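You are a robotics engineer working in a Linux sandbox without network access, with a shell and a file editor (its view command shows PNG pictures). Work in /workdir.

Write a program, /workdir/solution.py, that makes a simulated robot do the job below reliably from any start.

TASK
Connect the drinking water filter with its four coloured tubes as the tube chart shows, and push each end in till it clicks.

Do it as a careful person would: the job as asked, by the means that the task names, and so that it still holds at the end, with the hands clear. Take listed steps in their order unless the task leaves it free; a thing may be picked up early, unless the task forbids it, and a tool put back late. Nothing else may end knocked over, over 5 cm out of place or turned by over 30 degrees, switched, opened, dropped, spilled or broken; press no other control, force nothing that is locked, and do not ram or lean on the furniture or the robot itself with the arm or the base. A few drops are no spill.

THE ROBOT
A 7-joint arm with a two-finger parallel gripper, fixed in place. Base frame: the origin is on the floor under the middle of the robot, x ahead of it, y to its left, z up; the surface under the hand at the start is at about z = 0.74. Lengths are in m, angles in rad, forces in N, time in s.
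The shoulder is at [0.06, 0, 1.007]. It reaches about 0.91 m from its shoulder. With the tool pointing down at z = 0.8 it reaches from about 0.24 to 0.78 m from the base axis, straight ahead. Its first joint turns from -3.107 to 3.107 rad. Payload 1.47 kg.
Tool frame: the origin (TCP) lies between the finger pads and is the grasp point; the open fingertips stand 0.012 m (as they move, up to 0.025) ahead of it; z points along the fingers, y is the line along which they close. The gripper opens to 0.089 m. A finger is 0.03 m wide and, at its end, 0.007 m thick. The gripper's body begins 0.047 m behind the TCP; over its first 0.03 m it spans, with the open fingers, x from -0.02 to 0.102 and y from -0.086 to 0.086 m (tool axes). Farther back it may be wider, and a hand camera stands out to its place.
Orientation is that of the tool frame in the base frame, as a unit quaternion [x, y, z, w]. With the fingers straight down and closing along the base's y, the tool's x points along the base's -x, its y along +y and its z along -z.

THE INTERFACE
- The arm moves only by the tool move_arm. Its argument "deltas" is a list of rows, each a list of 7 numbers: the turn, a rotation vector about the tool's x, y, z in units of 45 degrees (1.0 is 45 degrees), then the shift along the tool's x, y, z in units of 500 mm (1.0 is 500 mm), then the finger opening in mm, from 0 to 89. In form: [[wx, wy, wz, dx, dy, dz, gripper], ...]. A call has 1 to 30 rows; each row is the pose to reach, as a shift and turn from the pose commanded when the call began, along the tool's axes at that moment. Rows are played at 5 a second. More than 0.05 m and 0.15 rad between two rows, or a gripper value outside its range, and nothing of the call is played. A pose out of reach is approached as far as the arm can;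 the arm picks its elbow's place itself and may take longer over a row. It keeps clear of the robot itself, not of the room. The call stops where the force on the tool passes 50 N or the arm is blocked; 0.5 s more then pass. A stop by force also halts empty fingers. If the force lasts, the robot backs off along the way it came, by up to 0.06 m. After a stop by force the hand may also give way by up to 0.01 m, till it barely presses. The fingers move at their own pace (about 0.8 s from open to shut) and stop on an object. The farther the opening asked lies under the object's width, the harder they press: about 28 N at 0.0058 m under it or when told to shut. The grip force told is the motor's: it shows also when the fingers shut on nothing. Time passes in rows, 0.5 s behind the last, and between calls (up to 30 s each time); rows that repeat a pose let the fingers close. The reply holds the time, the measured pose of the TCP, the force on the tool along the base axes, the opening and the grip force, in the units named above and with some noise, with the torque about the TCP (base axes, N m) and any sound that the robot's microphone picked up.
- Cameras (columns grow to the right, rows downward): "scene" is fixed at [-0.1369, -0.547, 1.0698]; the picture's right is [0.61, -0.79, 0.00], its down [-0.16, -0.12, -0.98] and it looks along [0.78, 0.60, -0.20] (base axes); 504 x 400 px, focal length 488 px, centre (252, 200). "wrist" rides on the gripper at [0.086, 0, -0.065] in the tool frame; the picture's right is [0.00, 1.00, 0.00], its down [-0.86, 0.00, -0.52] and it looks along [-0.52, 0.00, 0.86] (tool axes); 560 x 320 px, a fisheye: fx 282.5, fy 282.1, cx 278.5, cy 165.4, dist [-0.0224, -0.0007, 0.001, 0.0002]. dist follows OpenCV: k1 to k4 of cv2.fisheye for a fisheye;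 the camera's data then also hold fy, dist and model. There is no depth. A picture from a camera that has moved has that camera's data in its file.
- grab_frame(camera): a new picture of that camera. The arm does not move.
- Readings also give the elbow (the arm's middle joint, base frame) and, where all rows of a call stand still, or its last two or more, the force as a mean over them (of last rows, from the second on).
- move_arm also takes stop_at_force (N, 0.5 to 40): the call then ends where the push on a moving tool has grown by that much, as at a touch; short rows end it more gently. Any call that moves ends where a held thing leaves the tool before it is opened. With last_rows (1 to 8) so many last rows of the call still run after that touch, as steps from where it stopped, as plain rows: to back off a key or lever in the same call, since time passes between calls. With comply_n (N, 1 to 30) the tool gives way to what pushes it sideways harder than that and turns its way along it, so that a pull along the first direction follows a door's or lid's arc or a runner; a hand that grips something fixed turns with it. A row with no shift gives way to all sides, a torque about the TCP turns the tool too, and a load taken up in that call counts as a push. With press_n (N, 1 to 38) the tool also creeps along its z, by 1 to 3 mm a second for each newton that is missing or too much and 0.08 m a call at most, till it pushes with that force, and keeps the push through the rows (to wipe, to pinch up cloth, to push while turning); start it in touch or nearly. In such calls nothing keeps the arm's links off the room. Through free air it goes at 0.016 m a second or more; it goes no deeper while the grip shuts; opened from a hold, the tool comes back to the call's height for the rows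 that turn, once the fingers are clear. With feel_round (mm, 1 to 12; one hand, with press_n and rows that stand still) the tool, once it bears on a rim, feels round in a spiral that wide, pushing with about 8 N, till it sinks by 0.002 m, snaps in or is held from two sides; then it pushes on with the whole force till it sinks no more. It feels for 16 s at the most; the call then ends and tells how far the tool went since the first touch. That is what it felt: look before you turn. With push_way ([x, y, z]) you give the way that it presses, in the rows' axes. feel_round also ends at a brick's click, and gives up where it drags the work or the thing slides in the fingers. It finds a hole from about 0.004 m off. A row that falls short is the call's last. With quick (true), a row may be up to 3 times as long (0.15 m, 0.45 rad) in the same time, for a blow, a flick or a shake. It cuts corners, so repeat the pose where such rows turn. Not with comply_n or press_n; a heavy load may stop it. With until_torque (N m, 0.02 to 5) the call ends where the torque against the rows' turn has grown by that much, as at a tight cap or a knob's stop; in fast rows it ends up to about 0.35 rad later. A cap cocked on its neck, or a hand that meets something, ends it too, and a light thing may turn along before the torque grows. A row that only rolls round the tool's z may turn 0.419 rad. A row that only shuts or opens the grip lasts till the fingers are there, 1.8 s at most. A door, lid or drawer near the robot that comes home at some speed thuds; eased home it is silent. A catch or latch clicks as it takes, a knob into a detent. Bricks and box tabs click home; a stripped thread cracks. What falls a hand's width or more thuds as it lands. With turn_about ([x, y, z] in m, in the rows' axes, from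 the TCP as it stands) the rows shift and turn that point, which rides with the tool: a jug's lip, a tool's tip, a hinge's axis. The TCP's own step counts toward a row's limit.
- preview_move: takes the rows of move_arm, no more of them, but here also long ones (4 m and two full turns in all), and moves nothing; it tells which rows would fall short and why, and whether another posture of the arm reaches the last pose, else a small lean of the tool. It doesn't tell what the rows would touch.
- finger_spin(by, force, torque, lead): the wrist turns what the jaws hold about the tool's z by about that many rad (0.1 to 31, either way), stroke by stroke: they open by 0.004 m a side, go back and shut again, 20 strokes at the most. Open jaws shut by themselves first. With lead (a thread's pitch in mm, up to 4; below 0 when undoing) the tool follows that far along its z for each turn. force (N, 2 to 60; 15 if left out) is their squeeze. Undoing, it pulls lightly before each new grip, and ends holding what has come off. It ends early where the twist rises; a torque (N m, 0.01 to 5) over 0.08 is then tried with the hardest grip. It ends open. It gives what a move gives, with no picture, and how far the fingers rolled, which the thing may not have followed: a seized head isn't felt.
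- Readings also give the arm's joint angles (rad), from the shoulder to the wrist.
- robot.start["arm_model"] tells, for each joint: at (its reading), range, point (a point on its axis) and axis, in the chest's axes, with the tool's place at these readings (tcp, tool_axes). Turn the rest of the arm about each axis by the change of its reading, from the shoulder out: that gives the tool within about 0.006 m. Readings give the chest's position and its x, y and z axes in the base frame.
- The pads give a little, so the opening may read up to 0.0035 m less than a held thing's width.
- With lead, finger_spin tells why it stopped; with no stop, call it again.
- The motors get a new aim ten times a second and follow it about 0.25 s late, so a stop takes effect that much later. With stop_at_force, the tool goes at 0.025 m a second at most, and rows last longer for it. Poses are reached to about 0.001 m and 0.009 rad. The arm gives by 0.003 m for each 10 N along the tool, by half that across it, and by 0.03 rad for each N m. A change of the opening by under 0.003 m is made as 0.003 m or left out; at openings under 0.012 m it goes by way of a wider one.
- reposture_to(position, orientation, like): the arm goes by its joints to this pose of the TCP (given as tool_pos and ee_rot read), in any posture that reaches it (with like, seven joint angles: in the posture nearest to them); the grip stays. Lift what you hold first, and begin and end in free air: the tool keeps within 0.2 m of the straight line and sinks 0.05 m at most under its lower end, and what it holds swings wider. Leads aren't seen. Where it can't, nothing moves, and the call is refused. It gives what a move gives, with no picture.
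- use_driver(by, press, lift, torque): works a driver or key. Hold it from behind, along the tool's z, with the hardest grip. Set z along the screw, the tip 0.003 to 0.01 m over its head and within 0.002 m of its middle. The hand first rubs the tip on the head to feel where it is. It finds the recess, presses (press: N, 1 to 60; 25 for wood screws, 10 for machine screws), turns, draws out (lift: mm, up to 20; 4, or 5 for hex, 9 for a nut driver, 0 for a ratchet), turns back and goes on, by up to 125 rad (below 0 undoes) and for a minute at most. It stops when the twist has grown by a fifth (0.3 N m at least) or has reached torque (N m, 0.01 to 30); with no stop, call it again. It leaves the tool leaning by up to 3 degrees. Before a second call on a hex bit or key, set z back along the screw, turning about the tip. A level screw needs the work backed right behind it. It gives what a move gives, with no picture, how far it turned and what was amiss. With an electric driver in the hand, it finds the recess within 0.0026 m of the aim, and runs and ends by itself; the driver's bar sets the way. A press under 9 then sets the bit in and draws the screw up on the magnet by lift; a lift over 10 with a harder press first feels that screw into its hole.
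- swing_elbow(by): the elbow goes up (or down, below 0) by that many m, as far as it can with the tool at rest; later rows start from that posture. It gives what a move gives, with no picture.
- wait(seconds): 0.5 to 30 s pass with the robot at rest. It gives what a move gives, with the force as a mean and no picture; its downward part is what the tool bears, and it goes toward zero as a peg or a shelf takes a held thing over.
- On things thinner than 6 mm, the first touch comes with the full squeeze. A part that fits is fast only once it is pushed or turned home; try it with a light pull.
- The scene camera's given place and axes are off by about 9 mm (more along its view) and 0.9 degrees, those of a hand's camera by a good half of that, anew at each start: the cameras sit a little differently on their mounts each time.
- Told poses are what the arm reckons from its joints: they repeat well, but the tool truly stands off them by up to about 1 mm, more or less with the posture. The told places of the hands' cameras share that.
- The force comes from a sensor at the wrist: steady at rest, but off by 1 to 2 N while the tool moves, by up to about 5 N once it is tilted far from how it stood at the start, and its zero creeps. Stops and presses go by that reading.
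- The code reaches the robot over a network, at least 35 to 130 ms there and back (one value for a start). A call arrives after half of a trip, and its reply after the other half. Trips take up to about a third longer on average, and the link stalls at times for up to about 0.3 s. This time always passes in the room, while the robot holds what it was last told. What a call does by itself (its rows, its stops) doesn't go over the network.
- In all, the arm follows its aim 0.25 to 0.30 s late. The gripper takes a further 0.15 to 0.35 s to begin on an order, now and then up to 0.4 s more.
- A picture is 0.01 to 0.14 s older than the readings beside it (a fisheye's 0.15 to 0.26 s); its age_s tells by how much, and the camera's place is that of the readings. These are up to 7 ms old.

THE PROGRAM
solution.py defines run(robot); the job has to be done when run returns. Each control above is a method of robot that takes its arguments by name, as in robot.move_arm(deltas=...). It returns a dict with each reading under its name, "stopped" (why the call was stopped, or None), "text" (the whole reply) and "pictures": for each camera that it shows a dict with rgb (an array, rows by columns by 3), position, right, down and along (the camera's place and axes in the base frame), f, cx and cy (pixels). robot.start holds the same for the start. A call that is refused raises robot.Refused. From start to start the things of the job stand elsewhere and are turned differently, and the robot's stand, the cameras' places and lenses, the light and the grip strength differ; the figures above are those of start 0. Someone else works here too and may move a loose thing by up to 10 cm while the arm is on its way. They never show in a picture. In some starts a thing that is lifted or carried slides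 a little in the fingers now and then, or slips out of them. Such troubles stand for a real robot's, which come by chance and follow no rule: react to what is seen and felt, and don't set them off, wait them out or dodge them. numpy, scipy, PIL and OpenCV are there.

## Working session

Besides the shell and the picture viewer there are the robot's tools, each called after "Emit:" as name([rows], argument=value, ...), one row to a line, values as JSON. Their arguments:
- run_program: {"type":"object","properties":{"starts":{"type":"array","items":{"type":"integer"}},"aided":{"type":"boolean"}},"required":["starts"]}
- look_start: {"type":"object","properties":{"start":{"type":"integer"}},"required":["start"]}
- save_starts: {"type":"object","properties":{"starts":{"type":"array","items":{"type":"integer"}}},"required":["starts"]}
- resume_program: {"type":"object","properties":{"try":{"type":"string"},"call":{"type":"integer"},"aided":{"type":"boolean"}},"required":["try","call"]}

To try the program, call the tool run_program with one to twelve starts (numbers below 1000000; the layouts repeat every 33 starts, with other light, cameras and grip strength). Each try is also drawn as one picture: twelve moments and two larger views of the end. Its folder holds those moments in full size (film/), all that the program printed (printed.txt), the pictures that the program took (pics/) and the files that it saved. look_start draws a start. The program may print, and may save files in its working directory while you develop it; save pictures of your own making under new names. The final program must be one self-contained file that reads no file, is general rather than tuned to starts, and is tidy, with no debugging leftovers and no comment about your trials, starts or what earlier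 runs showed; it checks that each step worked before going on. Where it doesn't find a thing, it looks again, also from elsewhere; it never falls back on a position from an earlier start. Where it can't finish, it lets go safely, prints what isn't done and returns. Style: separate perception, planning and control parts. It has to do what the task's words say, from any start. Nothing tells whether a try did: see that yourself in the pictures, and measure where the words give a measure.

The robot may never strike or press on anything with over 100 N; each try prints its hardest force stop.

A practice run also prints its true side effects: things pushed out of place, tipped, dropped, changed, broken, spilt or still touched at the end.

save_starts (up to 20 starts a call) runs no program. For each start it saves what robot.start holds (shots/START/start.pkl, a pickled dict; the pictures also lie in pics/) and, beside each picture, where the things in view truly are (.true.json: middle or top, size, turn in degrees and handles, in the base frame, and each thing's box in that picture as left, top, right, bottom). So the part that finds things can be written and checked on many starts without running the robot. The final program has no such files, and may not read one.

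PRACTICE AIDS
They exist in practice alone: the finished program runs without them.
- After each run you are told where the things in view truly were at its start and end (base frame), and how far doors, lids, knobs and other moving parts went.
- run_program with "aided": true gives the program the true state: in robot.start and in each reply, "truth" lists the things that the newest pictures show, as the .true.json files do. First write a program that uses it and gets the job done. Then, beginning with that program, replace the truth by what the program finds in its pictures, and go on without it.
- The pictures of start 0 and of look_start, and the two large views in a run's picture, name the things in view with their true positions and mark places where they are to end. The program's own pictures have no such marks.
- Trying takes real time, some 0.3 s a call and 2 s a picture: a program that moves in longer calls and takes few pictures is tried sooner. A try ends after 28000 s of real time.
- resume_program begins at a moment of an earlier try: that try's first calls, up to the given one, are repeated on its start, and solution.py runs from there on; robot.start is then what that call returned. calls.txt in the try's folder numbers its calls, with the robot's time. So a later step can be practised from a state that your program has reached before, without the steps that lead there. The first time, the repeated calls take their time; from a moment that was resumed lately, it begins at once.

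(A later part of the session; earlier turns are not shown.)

```bash
cd /workdir && cat src/l_job.py
```

```text
class Trouble(Exception):
    """A step did not work out."""


class Eyes:
    """Takes pictures with the hand camera."""

    def __init__(self, arm):
        self.arm, self.mount, self.cast = arm, np.zeros(6), np.ones(3)

    def look(self):
        reply = self.arm.robot.grab_frame(camera="wrist")
        dbg_pic(self.arm, reply, self.mount, self.cast)  #DBG
        view = View(reply["pictures"]["wrist"], self.mount, self.cast)
        fingers = hand_balls(self.arm.width)[:FINGERS]
        view.hide(self.arm.pose.at(fingers[:, :3]), fingers[:, 3])
        return view

    def look_from(self, pose, room=None):
        if room:
            self.arm.travel(pose, room)
        else:
            self.arm.play(through(self.arm.aim, pose) + [pose] * 2)
        return self.look()

    def overviews(self, room=None):
        """Views from high over the places where the filter may stand."""
        for x, y in ((0.6, 0.03), (0.55, 0.2), (0.55, -0.15), (0.45, 0.0)):
            azimuth = np.copysign(2.45, self.arm.aim.angles[0])
            yield self.look_from(viewpoint([x, y, TABLE_Z + PORT_HEIGHT], 0.34, azimuth, 0.26).in_reach(), room)

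    def survey(self):
        """Calibrate the camera on the filter; gives the filter's pose and the views taken."""
        for overview in self.overviews():
            rough = search_filter(overview)
            if rough is None:
                continue
            way, views = np.sign(self.arm.aim.angles[0]), [overview]
            for y, distance, azimuth, tilt in SURVEY:
                target = rough.to_base([0.0, way * y, PORT_HEIGHT])
                views.append(self.look_from(viewpoint(target, distance, way * np.radians(azimuth), np.radians(tilt)).in_reach()))
            fitted = calibrate(views, rough)
            if fitted:
                self.mount, filter_ = fitted
                self.cast = white_balance(views[3], filter_)
                for view in views:
                    view.cast = self.cast
                return filter_, views
        raise Trouble("the filter was not found")

    def follow_filter(self, scene):
        """Find the filter again, in case it has been moved."""
        for view in self.overviews(scene.room()):
            rough = search_filter(view, scene.filter.table_z)
            fits = [refit_filter([view], guess, (0.015, 0.006, 0.003)) for guess in (scene.filter, rough) if guess]
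            fitted, rings = max(fits, key=lambda fit: fit[1])
            print(" follow", [(f.pose.round(3), n) for f, n in fits])  #DBG
            if rings >= 2:
                return scene.move_filter(fitted)
            if rough:
                return scene.move_filter(rough) if np.linalg.norm(rough.pose[:2] - scene.filter.pose[:2]) > 0.015 else None


class Hand:
    """Grips, carries and pushes in tube ends."""

    def __init__(self, arm):
        self.arm, self.hold, self.width, self.trail = arm, None, 0.0, []

    def end(self):
        return self.hold.end(self.arm.pose)

    def close_on(self, end, pose, approach, widths):
        if not self.arm.go(pose.shifted(approach * 0.02), pose, rest=1, step=0.01, stop_at_force=6):
            raise Trouble("something is in the fingers' way")
        hold = Hold.taken(self.arm.pose, end)
        self.arm.grip(0.0)
        if not widths[0] < self.arm.width < widths[1]:
            raise Trouble("the fingers have not caught it")
        self.hold, self.width, self.trail = hold, self.arm.width, [pose]

    def open(self):
        if self.arm.opening < OPENING:
            self.arm.grip(OPENING)
        self.hold = None

    def check(self):
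        if self.arm.width < self.width - 0.004 or "left the tool" in self.arm.reply["text"]:
            self.hold = None
            raise Trouble("it slipped out of the fingers")

    def carry(self, poses, **options):
        done = self.arm.play(poses, **options)
        self.trail += poses if done else poses[:np.argmin([pose.distance(self.arm.pose) for pose in poses])]
        self.check()
        if not done:
            raise Trouble("it is caught on the way")

    def put_back(self):
        """Return what is held to where it was taken, and draw back."""
        if self.hold:
            way = [self.arm.aim] + self.trail[::-1]
            low = next(i for i, pose in enumerate(way) if pose.distance(way[-1]) < 0.15)
            if self.arm.play(way[1:low]):
                self.arm.play(way[low:], stop_at_force=6)
        self.open()
        self.arm.go(self.arm.aim.backed(0.07).in_reach(), stop_at_force=4)

    def height_over(self, top):
        print("   h", ((self.end().shoulder - top) * 1000).round(1))  #DBG
        return self.end().shoulder[2] - top[2]

    def find_hole(self, top, azimuth):
        """Set the stem into a port's hole."""
        for offset in (0.0, 0.007, -0.007):
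            above = self.hold.upright(top + offset * heading(azimuth) + UP * (STEM_LENGTH + 0.007), azimuth)
            self.carry(self.arm.aim.towards(above, 0.02) + [above])
            touched = not self.arm.go(above.shifted(-UP * 0.021), step=0.002, stop_at_force=3)
            self.check()
            if touched and not self.arm.clicks and self.height_over(top) > 0.0135:
                self.arm.play([self.arm.aim] * 3, press_n=13, feel_round=6, push_way=(-self.arm.aim.frame[2]).tolist())
            if self.arm.clicks or touched and 0.0025 < self.height_over(top) <= 0.0135:
                return
            self.arm.go(self.arm.aim.shifted(UP * (0.023 - self.height_over(top))), step=0.01)
        raise Trouble("the port's hole was not found")

    def push(self, top, lowest, limit):
        """Push down in steps till the click, a height or a force, and ease off."""
        step = max(self.height_over(top) - lowest, 0.004)
        for _ in range(8):
            moved = self.arm.go(self.arm.aim.shifted(self.arm.force * [1, 1, 0] * 0.0001 - UP * step), step=0.0025, rest=1)
            step = 0.004
            if self.arm.clicks or not moved or self.height_over(top) < lowest or self.arm.force[2] > limit:
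                break
        self.arm.go(self.arm.pose)

    def press_home(self, top, azimuth, lean):
        """Push on the back of a sleeve with the fingers close round the tube, which takes more force than a grip."""
        hold = Hold.pressing(lean)
        above = hold.upright(top + UP * (SLEEVE_LENGTH + STEM_LENGTH + 0.003), azimuth)
        self.arm.go(above, rest=1, step=0.01)
        self.arm.grip(0.01)
        self.hold = hold
        if not self.arm.go(above.shifted(-UP * 0.022), step=0.002, stop_at_force=3):
            self.push(top, SLEEVE_LENGTH - 0.001, 39)
        self.open()

    def insert(self, top, azimuth):
        lean, self.arm.clicks = self.hold.lean, 0
        self.find_hole(top, azimuth)
        if not self.arm.clicks:
            self.push(top, 0.002, 26)
        self.open()
        if not self.arm.clicks:
            self.press_home(top, azimuth, lean)


class Job:
    """Connects the tubes one after the other."""

    def __init__(self, robot):
        self.arm = Arm(robot)
        self.eyes, self.hand = Eyes(self.arm), Hand(self.arm)
        self.scene, self.failed = None, []

    def run(self):
        self.arm.opening = OPENING
        filter_, views = self.eyes.survey()
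        self.scene = Scene(filter_)
        self.scene.note(views)
        for tube in TUBES:
            self.scene.places[tube] = likely_places(views, tube.colour, self.scene.room(), self.scene.free)[:2]
        self.connect_all()

    def connect_all(self):
        for _ in range(ROUNDS):
            for tube in TUBES:
                self.connect(tube)
            self.inspect()
            if not self.undone():
                break

    def undone(self):
        home = self.scene.plugged - self.scene.proud if self.scene else ()
        return [f"{tube.colour} tube in {port}" for tube in TUBES for port in tube.ports if port not in home]

    def park(self):
        self.hand.open()
        if self.scene:
            self.arm.travel(station_over(self.arm.aim), self.scene.room())

    def connect(self, tube):
        """Do whatever a tube still needs; after trouble, look again and go on from what is found."""
        for _ in range(ATTEMPTS):
            try:
                dbg_state(self)  #DBG
                for port in self.scene.proud.intersection(tube.ports):
                    self.press_again(tube, port)
                if not self.scene.plugs(tube):
                    self.plug_first(tube)
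                    dbg_state(self)  #DBG
                if len(self.scene.plugs(tube)) == 1:
                    self.plug_second(tube)
                return
            except Trouble as trouble:
                print(f"The {tube.colour} tube: {trouble}.")
                if self.hand.trail and not self.hand.hold:
                    self.scene.places[tube] = [[*self.arm.pose.position[:2], TABLE_Z + 0.02]] + self.scene.places[tube][:1]
                self.hand.put_back()
                self.hand.trail = []
                self.eyes.follow_filter(self.scene)

    def places_to_look(self, tube):
        """Where a tube's loose ends may be: first the known places, then what a scan of the table shows."""
        known = list(np.array(self.scene.places[tube]))
        for plug in self.scene.plugs(tube):
            known = [self.scene.hanging[tube].middle] * 2 + [plug.shoulder + 0.07 * heading(a) - 0.02 * UP for a in (0, 3.1, 1.6, 4.7)]
        yield from known
        last = known[0][:2] if known else self.arm.aim.position[:2]
        for x, y in sorted(SCAN, key=lambda place: np.linalg.norm(place - last)):
            pose = viewpoint([x, y, TABLE_Z], 0.36, azimuth_of((x, y)), 0.1).in_reach()
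            room = self.scene.room()
            yield from likely_places([self.eyes.look_from(pose, room)], tube.colour, room, self.scene.free)[:2]

    def locate(self, tube):
        """A tube's loose ends, with the views that show them."""
        plugs, sights = len(self.scene.plugs(tube)), []
        for place in self.places_to_look(tube):
            room = self.scene.room()
            views = [self.eyes.look_from(pose, room) for pose in plan_views(place, self.arm.aim, room, 0.85 if plugs else 0.35, sights[-4:])]
            if not views:
                continue
            sights += [unit(view.place - place) for view in views]
            self.scene.note(views)
            ends = find_ends(views, tube.colour, self.scene.free)[:2 - plugs]
            for end in ends: dbg_end(end, tube.colour, "found")  #DBG
            if ends:
                levels = [room.floor(end.middle) + LYING_HEIGHT for end in ends]
                return [fit_end(views, end, tube.colour, level) if lies_flat(end, level) else end
                        for end, level in zip(ends, levels)], views
        return [], []

    def take(self, tube, grasp, views, room):
        """Grip an end, after a last look at it from close by."""
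        self.failed.append(grasp.pose)
        view = self.eyes.look_from(grasp.pose.shifted(grasp.approach * APPROACH), room)
        end, level = grasp.end, room.floor(grasp.end.middle) + LYING_HEIGHT
        end = fit_end([view], end, tube.colour, level) if lies_flat(end, level) else fit_end(views + [view], end, tube.colour)
        dbg_end(end, tube.colour, "take")  #DBG
        if overlap(end, patch_of(view, end, tube.colour)) < 0.5 or np.linalg.norm(end.middle - grasp.end.middle) > 0.008:
            raise Trouble("the end is not where it was")
        self.hand.close_on(end, grasp.hold.on(end, grasp.side, grasp.pose.angles[0]), grasp.approach, SLEEVE_WIDTHS)
        self.dbg_held(tube)  #DBG

    def take_piece(self, grasp, room):
        """Grip a lying tube somewhere between its ends, with the fingertips just over the table."""
        self.failed.append(grasp.pose)
        if not self.arm.travel(grasp.pose.shifted(grasp.approach * APPROACH), room):
            raise Trouble("it is out of reach")
        self.hand.close_on(grasp.end, grasp.pose.shifted(-UP * 0.0015), grasp.approach, TUBE_WIDTHS)

    def dbg_held(self, tube, view=None):  #DBG
        view = view or self.eyes.look()  #DBG
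        dbg_end(self.hand.end(), tube.colour, "held")  #DBG
        fit_held(view, tube.colour, self.hand.end(), self.arm.pose.frame @ self.hand.hold.back)  #DBG

    def lift(self, tube, pitch):
        end = self.hand.end()
        over = end.middle - 0.06 * end.axis
        over[2] = CARRY_Z
        path = lift_path(self.hand.hold, self.arm.aim, over, pitch)
        self.scene.lying[tube] = np.zeros((0, 3))
        self.hand.carry(path + path[-1:] * 2, stop_at_force=5)

    def move_tube(self, tube, ends, views, room):
        """Lay a tube down in front of the filter, where it is easy to take."""
        grasp = plan_move(ends, room, self.failed)
        piece = None if grasp and grasp.cost < 4 else plan_piece(self.scene.lying[tube], room.adding(ends), self.failed)
        print(" move", [g and (round(g.cost, 1), round(np.degrees(g.hold.lean)), np.degrees(g.pose.angles).round(), g.pose.position.round(3)) for g in (grasp, piece)])  #DBG
        if piece and (grasp is None or piece.cost + 2 < grasp.cost):
            self.take_piece(piece, room)
        elif grasp:
            self.take(tube, grasp, views, room)
        else:
            raise Trouble("no part of it can be taken")
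        self.lift(tube, 0.0)
        self.lay_down(tube, room)

    def lay_down(self, tube, room):
        hold = self.hand.hold
        first, last = plan_lay_down(self.arm.aim, room)
        angles = [azimuth_of(last - first), np.pi / 2 - hold.lean]
        print(" lay", first, last)  #DBG
        above = Pose.holding(hold.shoulder, [*first[:2], CARRY_Z], [angles[0], 0.0])
        low, down = (Pose.holding(hold.shoulder, last + UP * height, angles) for height in (0.02, 0.0015))
        self.hand.carry(carry_path(hold, self.arm.aim, above, self.scene.filter))
        self.hand.carry([pose.in_reach() for pose in above.towards(low, 0.025)])
        self.arm.go(down, step=0.005, stop_at_force=4)
        self.hand.open()
        self.hand.trail = []
        self.arm.go(self.arm.aim.shifted(UP * 0.06))
        self.scene.places[tube] = [last - 0.02 * heading(angles[0])]

    def plug_first(self, tube):
        for moves in range(3):
            ends, views = self.locate(tube)
            if ends:
                self.scene.places[tube] = [np.mean([end.middle for end in ends], axis=0)]
            room = self.scene.room(without=tube)
            planner = FirstPlanner(tube, room)
            plan = plan_first(ends, self.scene.lying[tube], room, planner, self.failed)
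            if plan: print(" plan %.1f %.1f lean %.0f" % (plan[0], plan[1].cost, np.degrees(plan[1].hold.lean)), np.degrees(plan[1].pose.angles).round(), plan[2])  #DBG
            if plan and plan[0] < 9 + 10 * moves:
                break
            self.move_tube(tube, ends, views, room)
        else:
            raise Trouble("no end lies well enough to be taken")
        _, grasp, side = plan
        self.take(tube, grasp, views, room)
        self.lift(tube, HOVER_PITCH)
        view = self.eyes.look()
        self.dbg_held(tube, view)  #DBG
        side = hanging_side(view, tube, self.hand.end(), self.arm.pose.angles[0], room) or side
        _, port, azimuth = planner.best(self.hand.hold, side)
        print(" first", port, round(np.degrees(azimuth)), side)  #DBG
        hover = Pose.holding(self.hand.hold.shoulder, self.scene.filter.port(port) + UP * 0.12, [azimuth, HOVER_PITCH])
        self.hand.carry(carry_path(self.hand.hold, self.arm.aim, hover, self.scene.filter) + [hover] * 3)
        self.scene.hanging[tube] = hanging_end(tube, self.scene.filter.port(port), hanging_azimuth(azimuth, side), room)
        self.insert(tube, port, azimuth)

    def plug_second(self, tube):
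        ends, views = self.locate(tube)
        if not ends:
            raise Trouble("its free end was not found")
        (plug,), (port,) = self.scene.plugs(tube), set(tube.ports) - self.scene.plugged
        self.scene.hanging[tube], top = ends[0], self.scene.filter.port(port)
        swing = plan_second(tube, ends[0], plug, top, self.scene.room(without=tube), self.failed)
        if swing is None:
            raise Trouble("its free end cannot be reached")
        print(" second %s %.1f %.1f lean %.0f" % (port, swing.cost, swing.grasp.cost, np.degrees(swing.grasp.hold.lean)), np.degrees(swing.grasp.pose.angles).round(), "round %.0f to %.0f" % (np.degrees(swing.around), np.degrees(swing.azimuth)))  #DBG
        self.take(tube, swing.grasp, views, self.scene.room())
        path = through(self.arm.aim, *swing_path(self.hand.hold, self.arm.aim, plug, top, swing))
        self.hand.carry(path + path[-1:] * 3, stop_at_force=5)
        self.insert(tube, port, swing.azimuth)

    def aim_at(self, port, view):
        """The top of a port, from a view close over it."""
        fitted, rings = refit_filter([view], self.scene.filter, (0.008, 0.003))
        pixel = find_ring(view, fitted.port(port), 0.003)
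        print(" aim", rings, ((fitted.pose - self.scene.filter.pose) * 1000).round(1), pixel is not None and ((view.on_level(pixel, fitted.pose[2]) - self.scene.filter.port(port)) * 1000).round(1))  #DBG
        if pixel is None and rings < 2:
            raise Trouble("its port is not where it was")
        if rings >= 3:
            self.scene.move_filter(fitted)
        return fitted.port(port) if pixel is None else view.on_level(pixel, fitted.pose[2])

    def insert(self, tube, port, azimuth):
        view = self.eyes.look()
        self.dbg_held(tube, view)  #DBG
        top = self.aim_at(port, view)
        self.hand.insert(top, azimuth)
        self.confirm(tube, port, top)
        self.failed.clear()

    def press_again(self, tube, port):
        top, room, hold = self.scene.filter.port(port), self.scene.room(without=tube), Hold.pressing(0.6)
        azimuth = AZIMUTHS[np.argmin(insertion_costs(hold, top + UP * SLEEVE_LENGTH, room) + self.scene.crowding(tube, top))]
        self.arm.travel(hold.upright(top + UP * 0.04, azimuth).backed(0.08).in_reach(), self.scene.room())
        self.arm.clicks = 0
        self.hand.press_home(top, azimuth, hold.lean)
        self.confirm(tube, port, top)

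    def confirm(self, tube, port, top):
        """Draw back from a port and make sure that the end sits in it."""
        self.hand.trail = []
        self.arm.go(self.arm.aim.backed(0.1).in_reach(), rest=1, stop_at_force=4)
        height = plug_height(self.eyes.look(), tube.colour, top)
        print(" PLUGGED", tube.colour, port, self.arm.clicks, height)  #DBG
        dbg_end(End(top, -UP), tube.colour, "plug")  #DBG
        self.scene.record(port, 0.0 if self.arm.clicks else height)
        if port not in self.scene.plugged - self.scene.proud:
            self.scene.places[tube] = [top - UP * 0.05]
            raise Trouble(f"it has not clicked home in {port}")

    def inspect(self):
        """Look at the plugs from both ends of the filter, and take back those that are not home."""
        for side in (1, -1) if self.arm.aim.position[1] > self.scene.filter.pose[1] else (-1, 1):
            room = self.scene.room()
            heights = {(tube, port): [] for tube in TUBES for port in tube.ports
                       if port in self.scene.plugged and PORTS[port][1] * side > 0}
            for pose in inspection_views(self.scene.filter, side):
                if all(seen and min(seen) < HOME_HEIGHT for seen in heights.values()):
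                    break
                view = self.eyes.look_from(pose, room)
                for (tube, port), seen in heights.items():
                    seen += filter(np.isfinite, [plug_height(view, tube.colour, self.scene.filter.port(port))])
            print(" inspect", {port: np.round(seen, 4) for (_, port), seen in heights.items()})  #DBG
            for (tube, port), seen in heights.items():
                self.scene.record(port, min(seen, default=np.inf))


def run(robot):
    job = Job(robot)
    try:
        job.run()
    except (Trouble, robot.Refused) as trouble:
        print(f"Stopping: {trouble}.")
        job.hand.put_back()
    job.park()
    print("Not done: " + ", ".join(job.undone()) if job.undone() else "All eight ends are home.")
```

```bash
cd /workdir && cat src/c_filter.py src/d_colour.py src/e_ends.py
```

```text
class Filter:
    """Where the filter stands: middle of the port tops, and turn about the vertical."""

    def __init__(self, pose):
        self.pose = np.array(pose, float)
        self.axes = turn(UP * self.pose[3])
        self.table_z = self.pose[2] - PORT_HEIGHT

    def port(self, name):
        return self.pose[:3] + self.axes[:, :2] @ PORTS[name]

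    def to_local(self, points):
        """Points in the filter's axes, with z counted from the table."""
        return (points - [self.pose[0], self.pose[1], self.table_z]) @ self.axes

    def to_base(self, points):
        return np.asarray(points) @ self.axes.T + [self.pose[0], self.pose[1], self.table_z]


def ring_response(grey, step):
    """How well each place of a map matches a port's bullseye; its glinting middle is left out."""
    half = int(0.0098 / step)
    radius = np.hypot(*np.mgrid[-half:half + 1, -half:half + 1]) * step
    pattern = np.where((radius < 0.0038) | ((radius > 0.0058) & (radius < 0.0082)), 0.3, 1.0)
    pattern = cv2.GaussianBlur(pattern.astype(np.float32), (0, 0), 0.0005 / step)
    mask = ((radius > 0.004) & (radius < 0.0094)).astype(np.float32)
    pattern = (pattern - pattern[mask > 0].mean()) * mask
    mean = cv2.filter2D(grey, -1, mask / mask.sum())
    spread = cv2.filter2D(grey * grey, -1, mask / mask.sum()) - mean * mean
    return cv2.filter2D(grey, -1, pattern) / np.sqrt((np.maximum(spread, 0) + 9) * mask.sum() * (pattern ** 2).sum())


def find_ring(view, near, reach):
    """Pixel of the bullseye within `reach` of a point, or None."""
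    if unit(view.place - near)[2] < 0.5:
        return None
    step, rim = 0.0004, 25
    grid = np.arange(-int(reach / step) - rim, int(reach / step) + rim + 1) * step
    grey = view.plan(near[0] + grid, near[1] + grid, near[2]).astype(np.float32).mean(-1)
    score = ring_response(grey, step)
    inner = score[rim:-rim, rim:-rim]
    i, j = np.array(np.unravel_index(inner.argmax(), inner.shape)) + rim
    if score[i, j] < 0.68 or score[i, j] < score[i - 1:i + 2, j - 1:j + 2].max():
        return None
    shift = [0.5 * (a - c) / (a - 2 * b + c - 1e-9) for a, b, c in (score[i - 1:i + 2, j], score[i, j - 1:j + 2])]
    return view.project(near + [grid[i] + shift[0] * step, grid[j] + shift[1] * step, 0.0])


def cartridge_pattern(yaw, step):
    """Brightness and tealness of the three cartridges seen from above, each with a mean of zero."""
    half = int(0.15 / step)
    grid = np.moveaxis(np.mgrid[-half:half + 1, -half:half + 1], 0, -1) * step @ turn(UP * yaw)[:2, :2]
    across, along = grid[..., 0], np.abs(grid[..., 1])
    inside = (np.abs(across) < 0.095) & (along < 0.112)
    bright, teal = np.full(across.shape, 0.3), np.zeros(across.shape)
    for row, label_bright, label_teal in ((-0.072, 0.55, 1.0), (0.0, 0.35, 0.0), (0.072, 0.45, -0.4)):
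        body = (np.abs(across - row) < 0.025) & (along < 0.103)
        bright[body & ((along < 0.074) | (along > 0.088))] = 0.9
        label = body & (along < 0.066) & (across - row < 0.015)
        bright[label], teal[label] = label_bright, label_teal
    layers = [(cv2.GaussianBlur(p, (0, 0), 1.0) - p[inside].mean()) * inside for p in (bright, teal)]
    return [(p / np.linalg.norm(p)).astype(np.float32) for p in layers], (inside / inside.sum()).astype(np.float32)


def search_filter(view, table_z=TABLE_Z):
    """The filter's rough place from the pattern of its cartridges, or None."""
    step = 0.003
    xs, ys = np.arange(0.15, 1.0, step), np.arange(-0.55, 0.6, step)
    picture = view.plan(xs, ys, table_z + 0.062, cv2.GaussianBlur(view.rgb, (0, 0), 1.2)).astype(np.float32)
    layers = (picture.mean(-1) / 255, (picture[..., 1] - picture[..., 0]) / (picture[..., :2].sum(-1) + 30))
    best_score, best_pose = 0.0, None
    for yaw in np.radians(np.arange(-60, 61, 3)):
        patterns, window = cartridge_pattern(yaw, step)
        score = 1.0
        for layer, pattern in zip(layers, patterns):
            spread = cv2.filter2D(layer * layer, -1, window) - cv2.filter2D(layer, -1, window) ** 2
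            scale = np.sqrt((np.maximum(spread, 0) + 0.03 ** 2) * np.count_nonzero(window))
            score = score * np.maximum(cv2.filter2D(layer, -1, pattern) / scale, 0)
        i, j = np.unravel_index(score.argmax(), score.shape)
        if score[i, j] > best_score:
            best_score, best_pose = score[i, j], [xs[i], ys[j], table_z + PORT_HEIGHT, yaw]
    print("search", round(float(best_score), 2), np.round(best_pose, 3))  #DBG
    return Filter(best_pose) if best_score > 0.2 else None


def sight_rings(views, unit_pose, reach):
    """(view, port, pixel) for each bullseye seen near where the filter's pose puts it."""
    sightings = [(view, name, find_ring(view, unit_pose.port(name), reach)) for view in views for name in PORTS]
    return [s for s in sightings if s[2] is not None]


def calibrate(views, rough):
    """Fit the hand camera's mount and the filter's pose to the bullseyes in several views."""
    x = np.concatenate([np.zeros(6), rough.pose])
    prior = np.array([0.005] * 3 + [0.009] * 3)
    for reach in (0.02, 0.006, 0.003):
        sightings = sight_rings(views, Filter(x[6:]), reach)
        if len(sightings) < 12:
            return None

        def misfit(x):
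            for view in views:
                view.remount(x[:6])
            pose = Filter(x[6:])
            pixels = [view.project(pose.port(name)) - pixel for view, name, pixel in sightings]
            return np.concatenate(pixels + [0.3 * x[:6] / prior, [0.3 * (pose.table_z - TABLE_Z) / 0.002]])

        x = least_squares(misfit, x, loss="cauchy", f_scale=1.0 if reach < 0.01 else 3.0, x_scale=0.001).x
        errors = np.linalg.norm(misfit(x)[:-7].reshape(-1, 2), axis=1)
    print("cal", len(errors), np.round(np.sqrt(np.mean(errors**2)), 2), np.round(errors.max(), 2), np.round(x[:6] * 1000, 1), np.round(x[6:], 4))  #DBG
    return (x[:6], Filter(x[6:])) if np.sum(errors < 1.0) >= 12 else None



def refit_filter(views, guess, reaches):
    """The filter's pose from the bullseyes seen near a guess, with how many of them agree."""
    pose, agreeing = guess, 0
    for reach in reaches:
        sightings = sight_rings(views, pose, reach)
        if not sightings:
            return guess, 0
        seen = np.array([view.on_level(pixel, guess.pose[2]) for view, _, pixel in sightings])

        def misfit(x):
            trial = Filter(guess.pose + [x[0], x[1], 0.0, x[2] / 0.15])
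            return np.append((seen - [trial.port(name) for _, name, _ in sightings])[:, :2], x * [0.01, 0.01, 0.1])

        x = least_squares(misfit, np.zeros(3), loss="cauchy", f_scale=reach / 4, x_scale=0.001).x
        pose = Filter(guess.pose + [x[0], x[1], 0.0, x[2] / 0.15])
        agreeing = int(np.sum(np.linalg.norm(misfit(x)[:-3].reshape(-1, 2), axis=1) < 0.002))
    return pose, agreeing
def white_balance(view, filter_):
    """The camera's colour cast, read off the white caps of the cartridges."""
    caps = [[(row + dx, side * y, 0.062) for y in np.linspace(0.06, 0.105, 16) for dx in (-0.01, 0.0, 0.01)]
            for row in (-0.072, 0.0, 0.072) for side in (1, -1)]
    pixels = view.sample(filter_.to_base(caps)).reshape(-1, 3).astype(float) + 1
    pixels = pixels[pixels.max(1) < 252]
    white = pixels[pixels.sum(1) >= np.percentile(pixels.sum(1), 65)]
    return np.median(white / white[:, 1:2], axis=0)


def colour_share(rgb, colour):
    """From 0 to 1: how surely white-balanced pixels have a tube's colour."""
    logs = np.log(rgb + 5.0)
    red, blue = logs[..., 0] - logs[..., 1], logs[..., 2] - logs[..., 1]
    if colour == "red":
        margin = np.minimum(red - 0.55, red + blue - 0.15) / 0.4
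    elif colour == "yellow":
        margin = np.minimum((-blue - 0.42 - 0.7 * np.maximum(red, 0.15)) / 0.3, (red + 0.12) / 0.15)
    elif colour == "green":
        margin = np.minimum((-red - 0.13) / 0.25, (0.3 * red - blue - 0.03) / 0.1)
    else:
        margin = np.minimum(blue - 0.22, blue - red - 0.3) / 0.25
    return np.clip(0.5 + margin, 0, 1).astype(np.float32)


class End:
    """A tube end: the front of its sleeve, and the way its stem points."""

    def __init__(self, shoulder, axis, match=0.0):
        self.shoulder, self.axis, self.match = np.array(shoulder, float), unit(axis), match
        self.middle = self.shoulder - self.axis * SLEEVE_LENGTH / 2


def draw_end(end, place, rays, blur, spread=0.0):
    """For rays from a place: how much they show an end's colour, and whether they pass near its outline."""
    offset = place - end.shoulder
    cos = rays @ end.axis
    sin = np.sqrt(np.maximum(1 - cos * cos, 1e-4))
    aside = np.abs(rays @ np.cross(end.axis, offset)) / sin
    along = (offset @ end.axis - (rays @ offset) * cos) / (sin * sin)

    def inside(front, back, radius):
        bulge = np.sqrt(np.maximum(radius ** 2 - aside ** 2, 0)) * np.abs(cos)
        return np.minimum(radius - aside, np.minimum(front - along, along - back) * sin + bulge)

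    colour = np.zeros(len(rays))
    for front, back, radius, coloured in END_PARTS[::-1 if (end.middle - place) @ end.axis < 0 else 1]:
        edge = spread if coloured else -spread
        colour += (coloured - colour) * np.clip(0.5 + (inside(front, back, radius) + edge) / blur, 0, 1)
    return colour, inside(0.006, -0.045, SLEEVE_RADIUS + 0.004) > 0


def patch_of(view, end, colour):
    """Rays and colour of the unhidden pixels round an end, and their spacing there."""
    pixel = np.linalg.norm(end.middle - view.place) / view.focal[0]
    stride, reach = max(1, int(0.0009 / pixel)), int(0.04 / pixel)
    uv = np.mgrid[-reach:reach + 1:stride, -reach:reach + 1:stride].reshape(2, -1).T + view.project(end.middle).astype(int)
    uv = uv[view.shows(uv)]
    rays = view.ray(uv)
    near = draw_end(end, view.place, rays, pixel)[1]
    return view.place, rays[near], view.share(colour)[uv[near, 1], uv[near, 0]], 2.2 * pixel


def overlap(end, patch):
    """From 0 to 1: how well an end explains the colour round it."""
    place, rays, seen, blur = patch
    drawn = draw_end(end, place, rays, blur)[0]
    return np.minimum(drawn, seen).sum() / (np.maximum(drawn, seen).sum() + 5)


def fit_end(views, guess, colour, level=None):
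    """The end that best explains the views; with a level, one that lies flat with its axis at that height."""
    end = guess
    for widen in (3.0, 1.5, 1.0):
        patches = [patch_of(view, end, colour) for view in views]
        across = np.linalg.svd(end.axis[None])[2][1:]
        start = end

        def moved(x):
            axis = unit(start.axis + x[3:5] @ across / 0.02)
            return End(start.middle + x[:3] + axis * SLEEVE_LENGTH / 2, axis)

        def misfit(x):
            trial = moved(x)
            terms = [draw_end(trial, place, rays, blur * widen, x[5])[0] - seen for place, rays, seen, blur in patches]
            flat = [] if level is None else [(trial.middle[2] - level) / 0.0001, trial.axis[2] / 0.005]
            return np.concatenate(terms + [flat, x / 0.01, [x[5] / 0.001]])

        end = moved(least_squares(misfit, np.zeros(6), jac=lambda x: slopes(misfit, x), x_scale=0.001,
                                  max_nfev=12, ftol=1e-3).x)
    end.match = float(np.mean([overlap(end, patch_of(view, end, colour)) for view in views]))
    return end


def lies_flat(end, level):
    return abs(end.axis[2]) < 0.1 and abs(end.middle[2] - level) < 0.003


def slopes(function, x, step=5e-5):
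    here = function(x)
    return np.column_stack([(function(x + shift) - here) / step for shift in np.eye(len(x)) * step])


def sleeve_likeness(view, colour, points):
    """From 0 to 1: whether the colour is as thick as a sleeve where the points are seen; nan where hidden."""
    radius = view.values(view.thickness(colour), points) * np.linalg.norm(points - view.place, axis=1) / view.focal[0]
    return np.clip(np.minimum(radius - 0.004, 0.017 - radius) / 0.004, 0, 1)


def thick_spots(view, colour):
    """Pixels where a colour is locally at its thickest."""
    thickness = view.thickness(colour)
    peaks = (thickness >= 2.5) & (thickness >= cv2.dilate(thickness, np.ones((5, 5))))
    return np.argwhere(peaks)[:, ::-1]


def best_apart(points, scores, gap, count):
    """The best of some points that lie a gap apart."""
    chosen = []
    while len(chosen) < count and len(points):
        chosen.append(points[scores.argmax()])
        far = np.linalg.norm(points - chosen[-1], axis=1) > gap
        points, scores = points[far], scores[far]
    return chosen


def likely_axes(views, colour, spot, axes):
    """The ways a stem may point from a spot: colour runs on behind it as a tube, and stops ahead."""
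    offsets = np.array([-0.042, -0.036, -0.03, -0.025, -0.008, 0.008, 0.021, 0.027])
    weights = np.array([0.5, 1.0, 1.0, 1.0, 1.0, 1.0, -0.7, -0.7])
    points = spot + axes[:, None] * offsets[:, None]
    score = sum(view.sample(points, cv2.GaussianBlur(view.share(colour), (0, 0), 2.0)) @ weights for view in views)
    return best_apart(axes, score, 0.4, 3)


def find_ends(views, colour, allowed):
    """The ends of a colour that two or more views show, the best first."""
    depths = np.geomspace(0.06, 0.6, 180)
    points = np.concatenate([(view.place + view.ray(thick_spots(view, colour))[:, None] * depths[:, None]).reshape(-1, 3)
                             for view in views])
    axes = unit([v for v in itertools.product(range(-8, 9), repeat=3) if np.abs(v).max() == 8])
    ends = []
    for spot in sleeve_spots(views, colour, points[allowed(points)], 0.7, 0.016):
        seeing = [view for view in views if view.shows(view.pixels(spot[None]))[0]]
        ends += [fit_end(seeing, End(spot + axis * SLEEVE_LENGTH / 2, axis), colour)
                 for axis in likely_axes(seeing, colour, spot, axes)]
    distinct = []
    for end in sorted(ends, key=lambda end: -end.match):
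        if end.match > MIN_MATCH and all(np.linalg.norm(end.middle - e.middle) > 0.015 for e in distinct):
            distinct.append(end)
    return distinct


def sleeve_spots(views, colour, points, least, gap):
    """Those of some points where the views agree best on a sleeve."""
    score = np.nansum([sleeve_likeness(view, colour, points) - 0.35 for view in views], axis=0)
    return best_apart(points[score > least], score[score > least], gap, 5)


def likely_places(views, colour, room, allowed):
    """Places worth a closer look: where an end may rest on the table or the filter."""
    points = []
    for view in views:
        rays, depths = view.ray(thick_spots(view, colour)), 0.08
        for _ in range(12):
            depths = np.minimum(depths + room.solid(view.place + rays * np.reshape(depths, (-1, 1))) - LYING_HEIGHT, 2.0)
        points.append(view.place + rays * depths[:, None])
    points = np.concatenate(points)
    points = points[allowed(points) & (points[:, 2] < room.filter.pose[2] + 0.02)]
    spots = np.array(sleeve_spots(views, colour, points, 0.15, 0.016)).reshape(-1, 3)
    places = []
    while len(spots):
        pair = np.flatnonzero(np.linalg.norm(spots - spots[0], axis=1) < 0.08)
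        places.append(spots[pair[:2]].mean(0))
        spots = np.delete(spots, pair, axis=0)
    return places


def lying_tube(views, colour, level, allowed):
    """Points on a level that have a colour in at least two views."""
    points = np.concatenate([view.on_level(np.argwhere(view.thickness(colour) > 0)[::3, ::-1], level) for view in views])
    points = np.unique(np.round(points[allowed(points)] / 0.003), axis=0) * 0.003
    votes = sum(np.nan_to_num(view.values(view.share(colour), points)) > 0.5 for view in views)
    return points[votes >= 2]


def straight_pieces(points, level):
    """Straight pieces of a lying tube, each as a sleeve in its place would lie."""
    pieces = []
    for centre in best_apart(points, np.zeros(len(points)), 0.02, 30):
        near = points[np.linalg.norm(points - centre, axis=1) < 0.02, :2]
        if len(near) > 10:
            spreads, axes = np.linalg.eigh(np.cov(near.T))
            middle, axis = np.append(near.mean(0), level), np.append(axes[:, 1], 0.0)
            if spreads[0] < 0.0032 ** 2 and spreads[1] > 0.009 ** 2:
                pieces += [End(middle + way * axis * SLEEVE_LENGTH / 2, way * axis) for way in (1, -1)]
    return pieces


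def colour_near(view, colour, spot, radius):
    """The area of a colour that a view shows round a spot."""
    rays = view.ray(np.argwhere(view.thickness(colour) > 0)[:, ::-1])
    distance = np.linalg.norm(spot - view.place)
    return np.sum(np.linalg.norm(rays * distance + view.place - spot, axis=1) < radius) * (distance / view.focal[0]) ** 2


def plug_height(view, colour, top):
    """How far a sleeve stands over a port's top, infinite where none is seen."""
    heights = np.arange(-0.003, STEM_LENGTH, 0.0005)
    patch = patch_of(view, End(top + UP * 0.003, -UP), colour)
    matches = [overlap(End(top + UP * height, -UP), patch) for height in heights]
    print("  plug", colour, round(max(matches), 2), round(heights[np.argmax(matches)] * 1000, 1))  #DBG
    return heights[np.argmax(matches)] if max(matches) > 0.45 else np.inf


def fit_held(view, colour, end, across):
    """Where a held end sits, which may have slid between the pads: along its axis and `across` it."""
    strip = end.shoulder + np.arange(0.016, -0.052, -0.0003)[:, None] * end.axis
    points = strip[:, None] + np.linspace(-0.0012, 0.0012, 3)[:, None] * np.cross(end.axis, across)
    seen, rays = view.sample(points, view.share(colour)).max(1), unit(strip - view.place)

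    def misfit(x):
        trial = End(end.shoulder + x[0] * end.axis + x[1] * across, end.axis)
        return np.append(draw_end(trial, view.place, rays, 0.0012, x[2])[0] - seen, [x[1] / 0.02, x[2] / 0.0005])

    start = min(([along, aside, 0.0] for along in np.arange(-0.014, 0.015, 0.001) for aside in (-0.008, 0.0, 0.008)),
                key=lambda x: np.sum(misfit(x) ** 2))
    x = least_squares(misfit, start, jac=lambda x: slopes(misfit, x), x_scale=0.001).x
    print("  held", (x * 1000).round(1), round(np.mean(misfit(x) ** 2), 3))  #DBG
    return End(end.shoulder + x[0] * end.axis + x[1] * across, end.axis, 1 - np.mean(misfit(x) ** 2))
```

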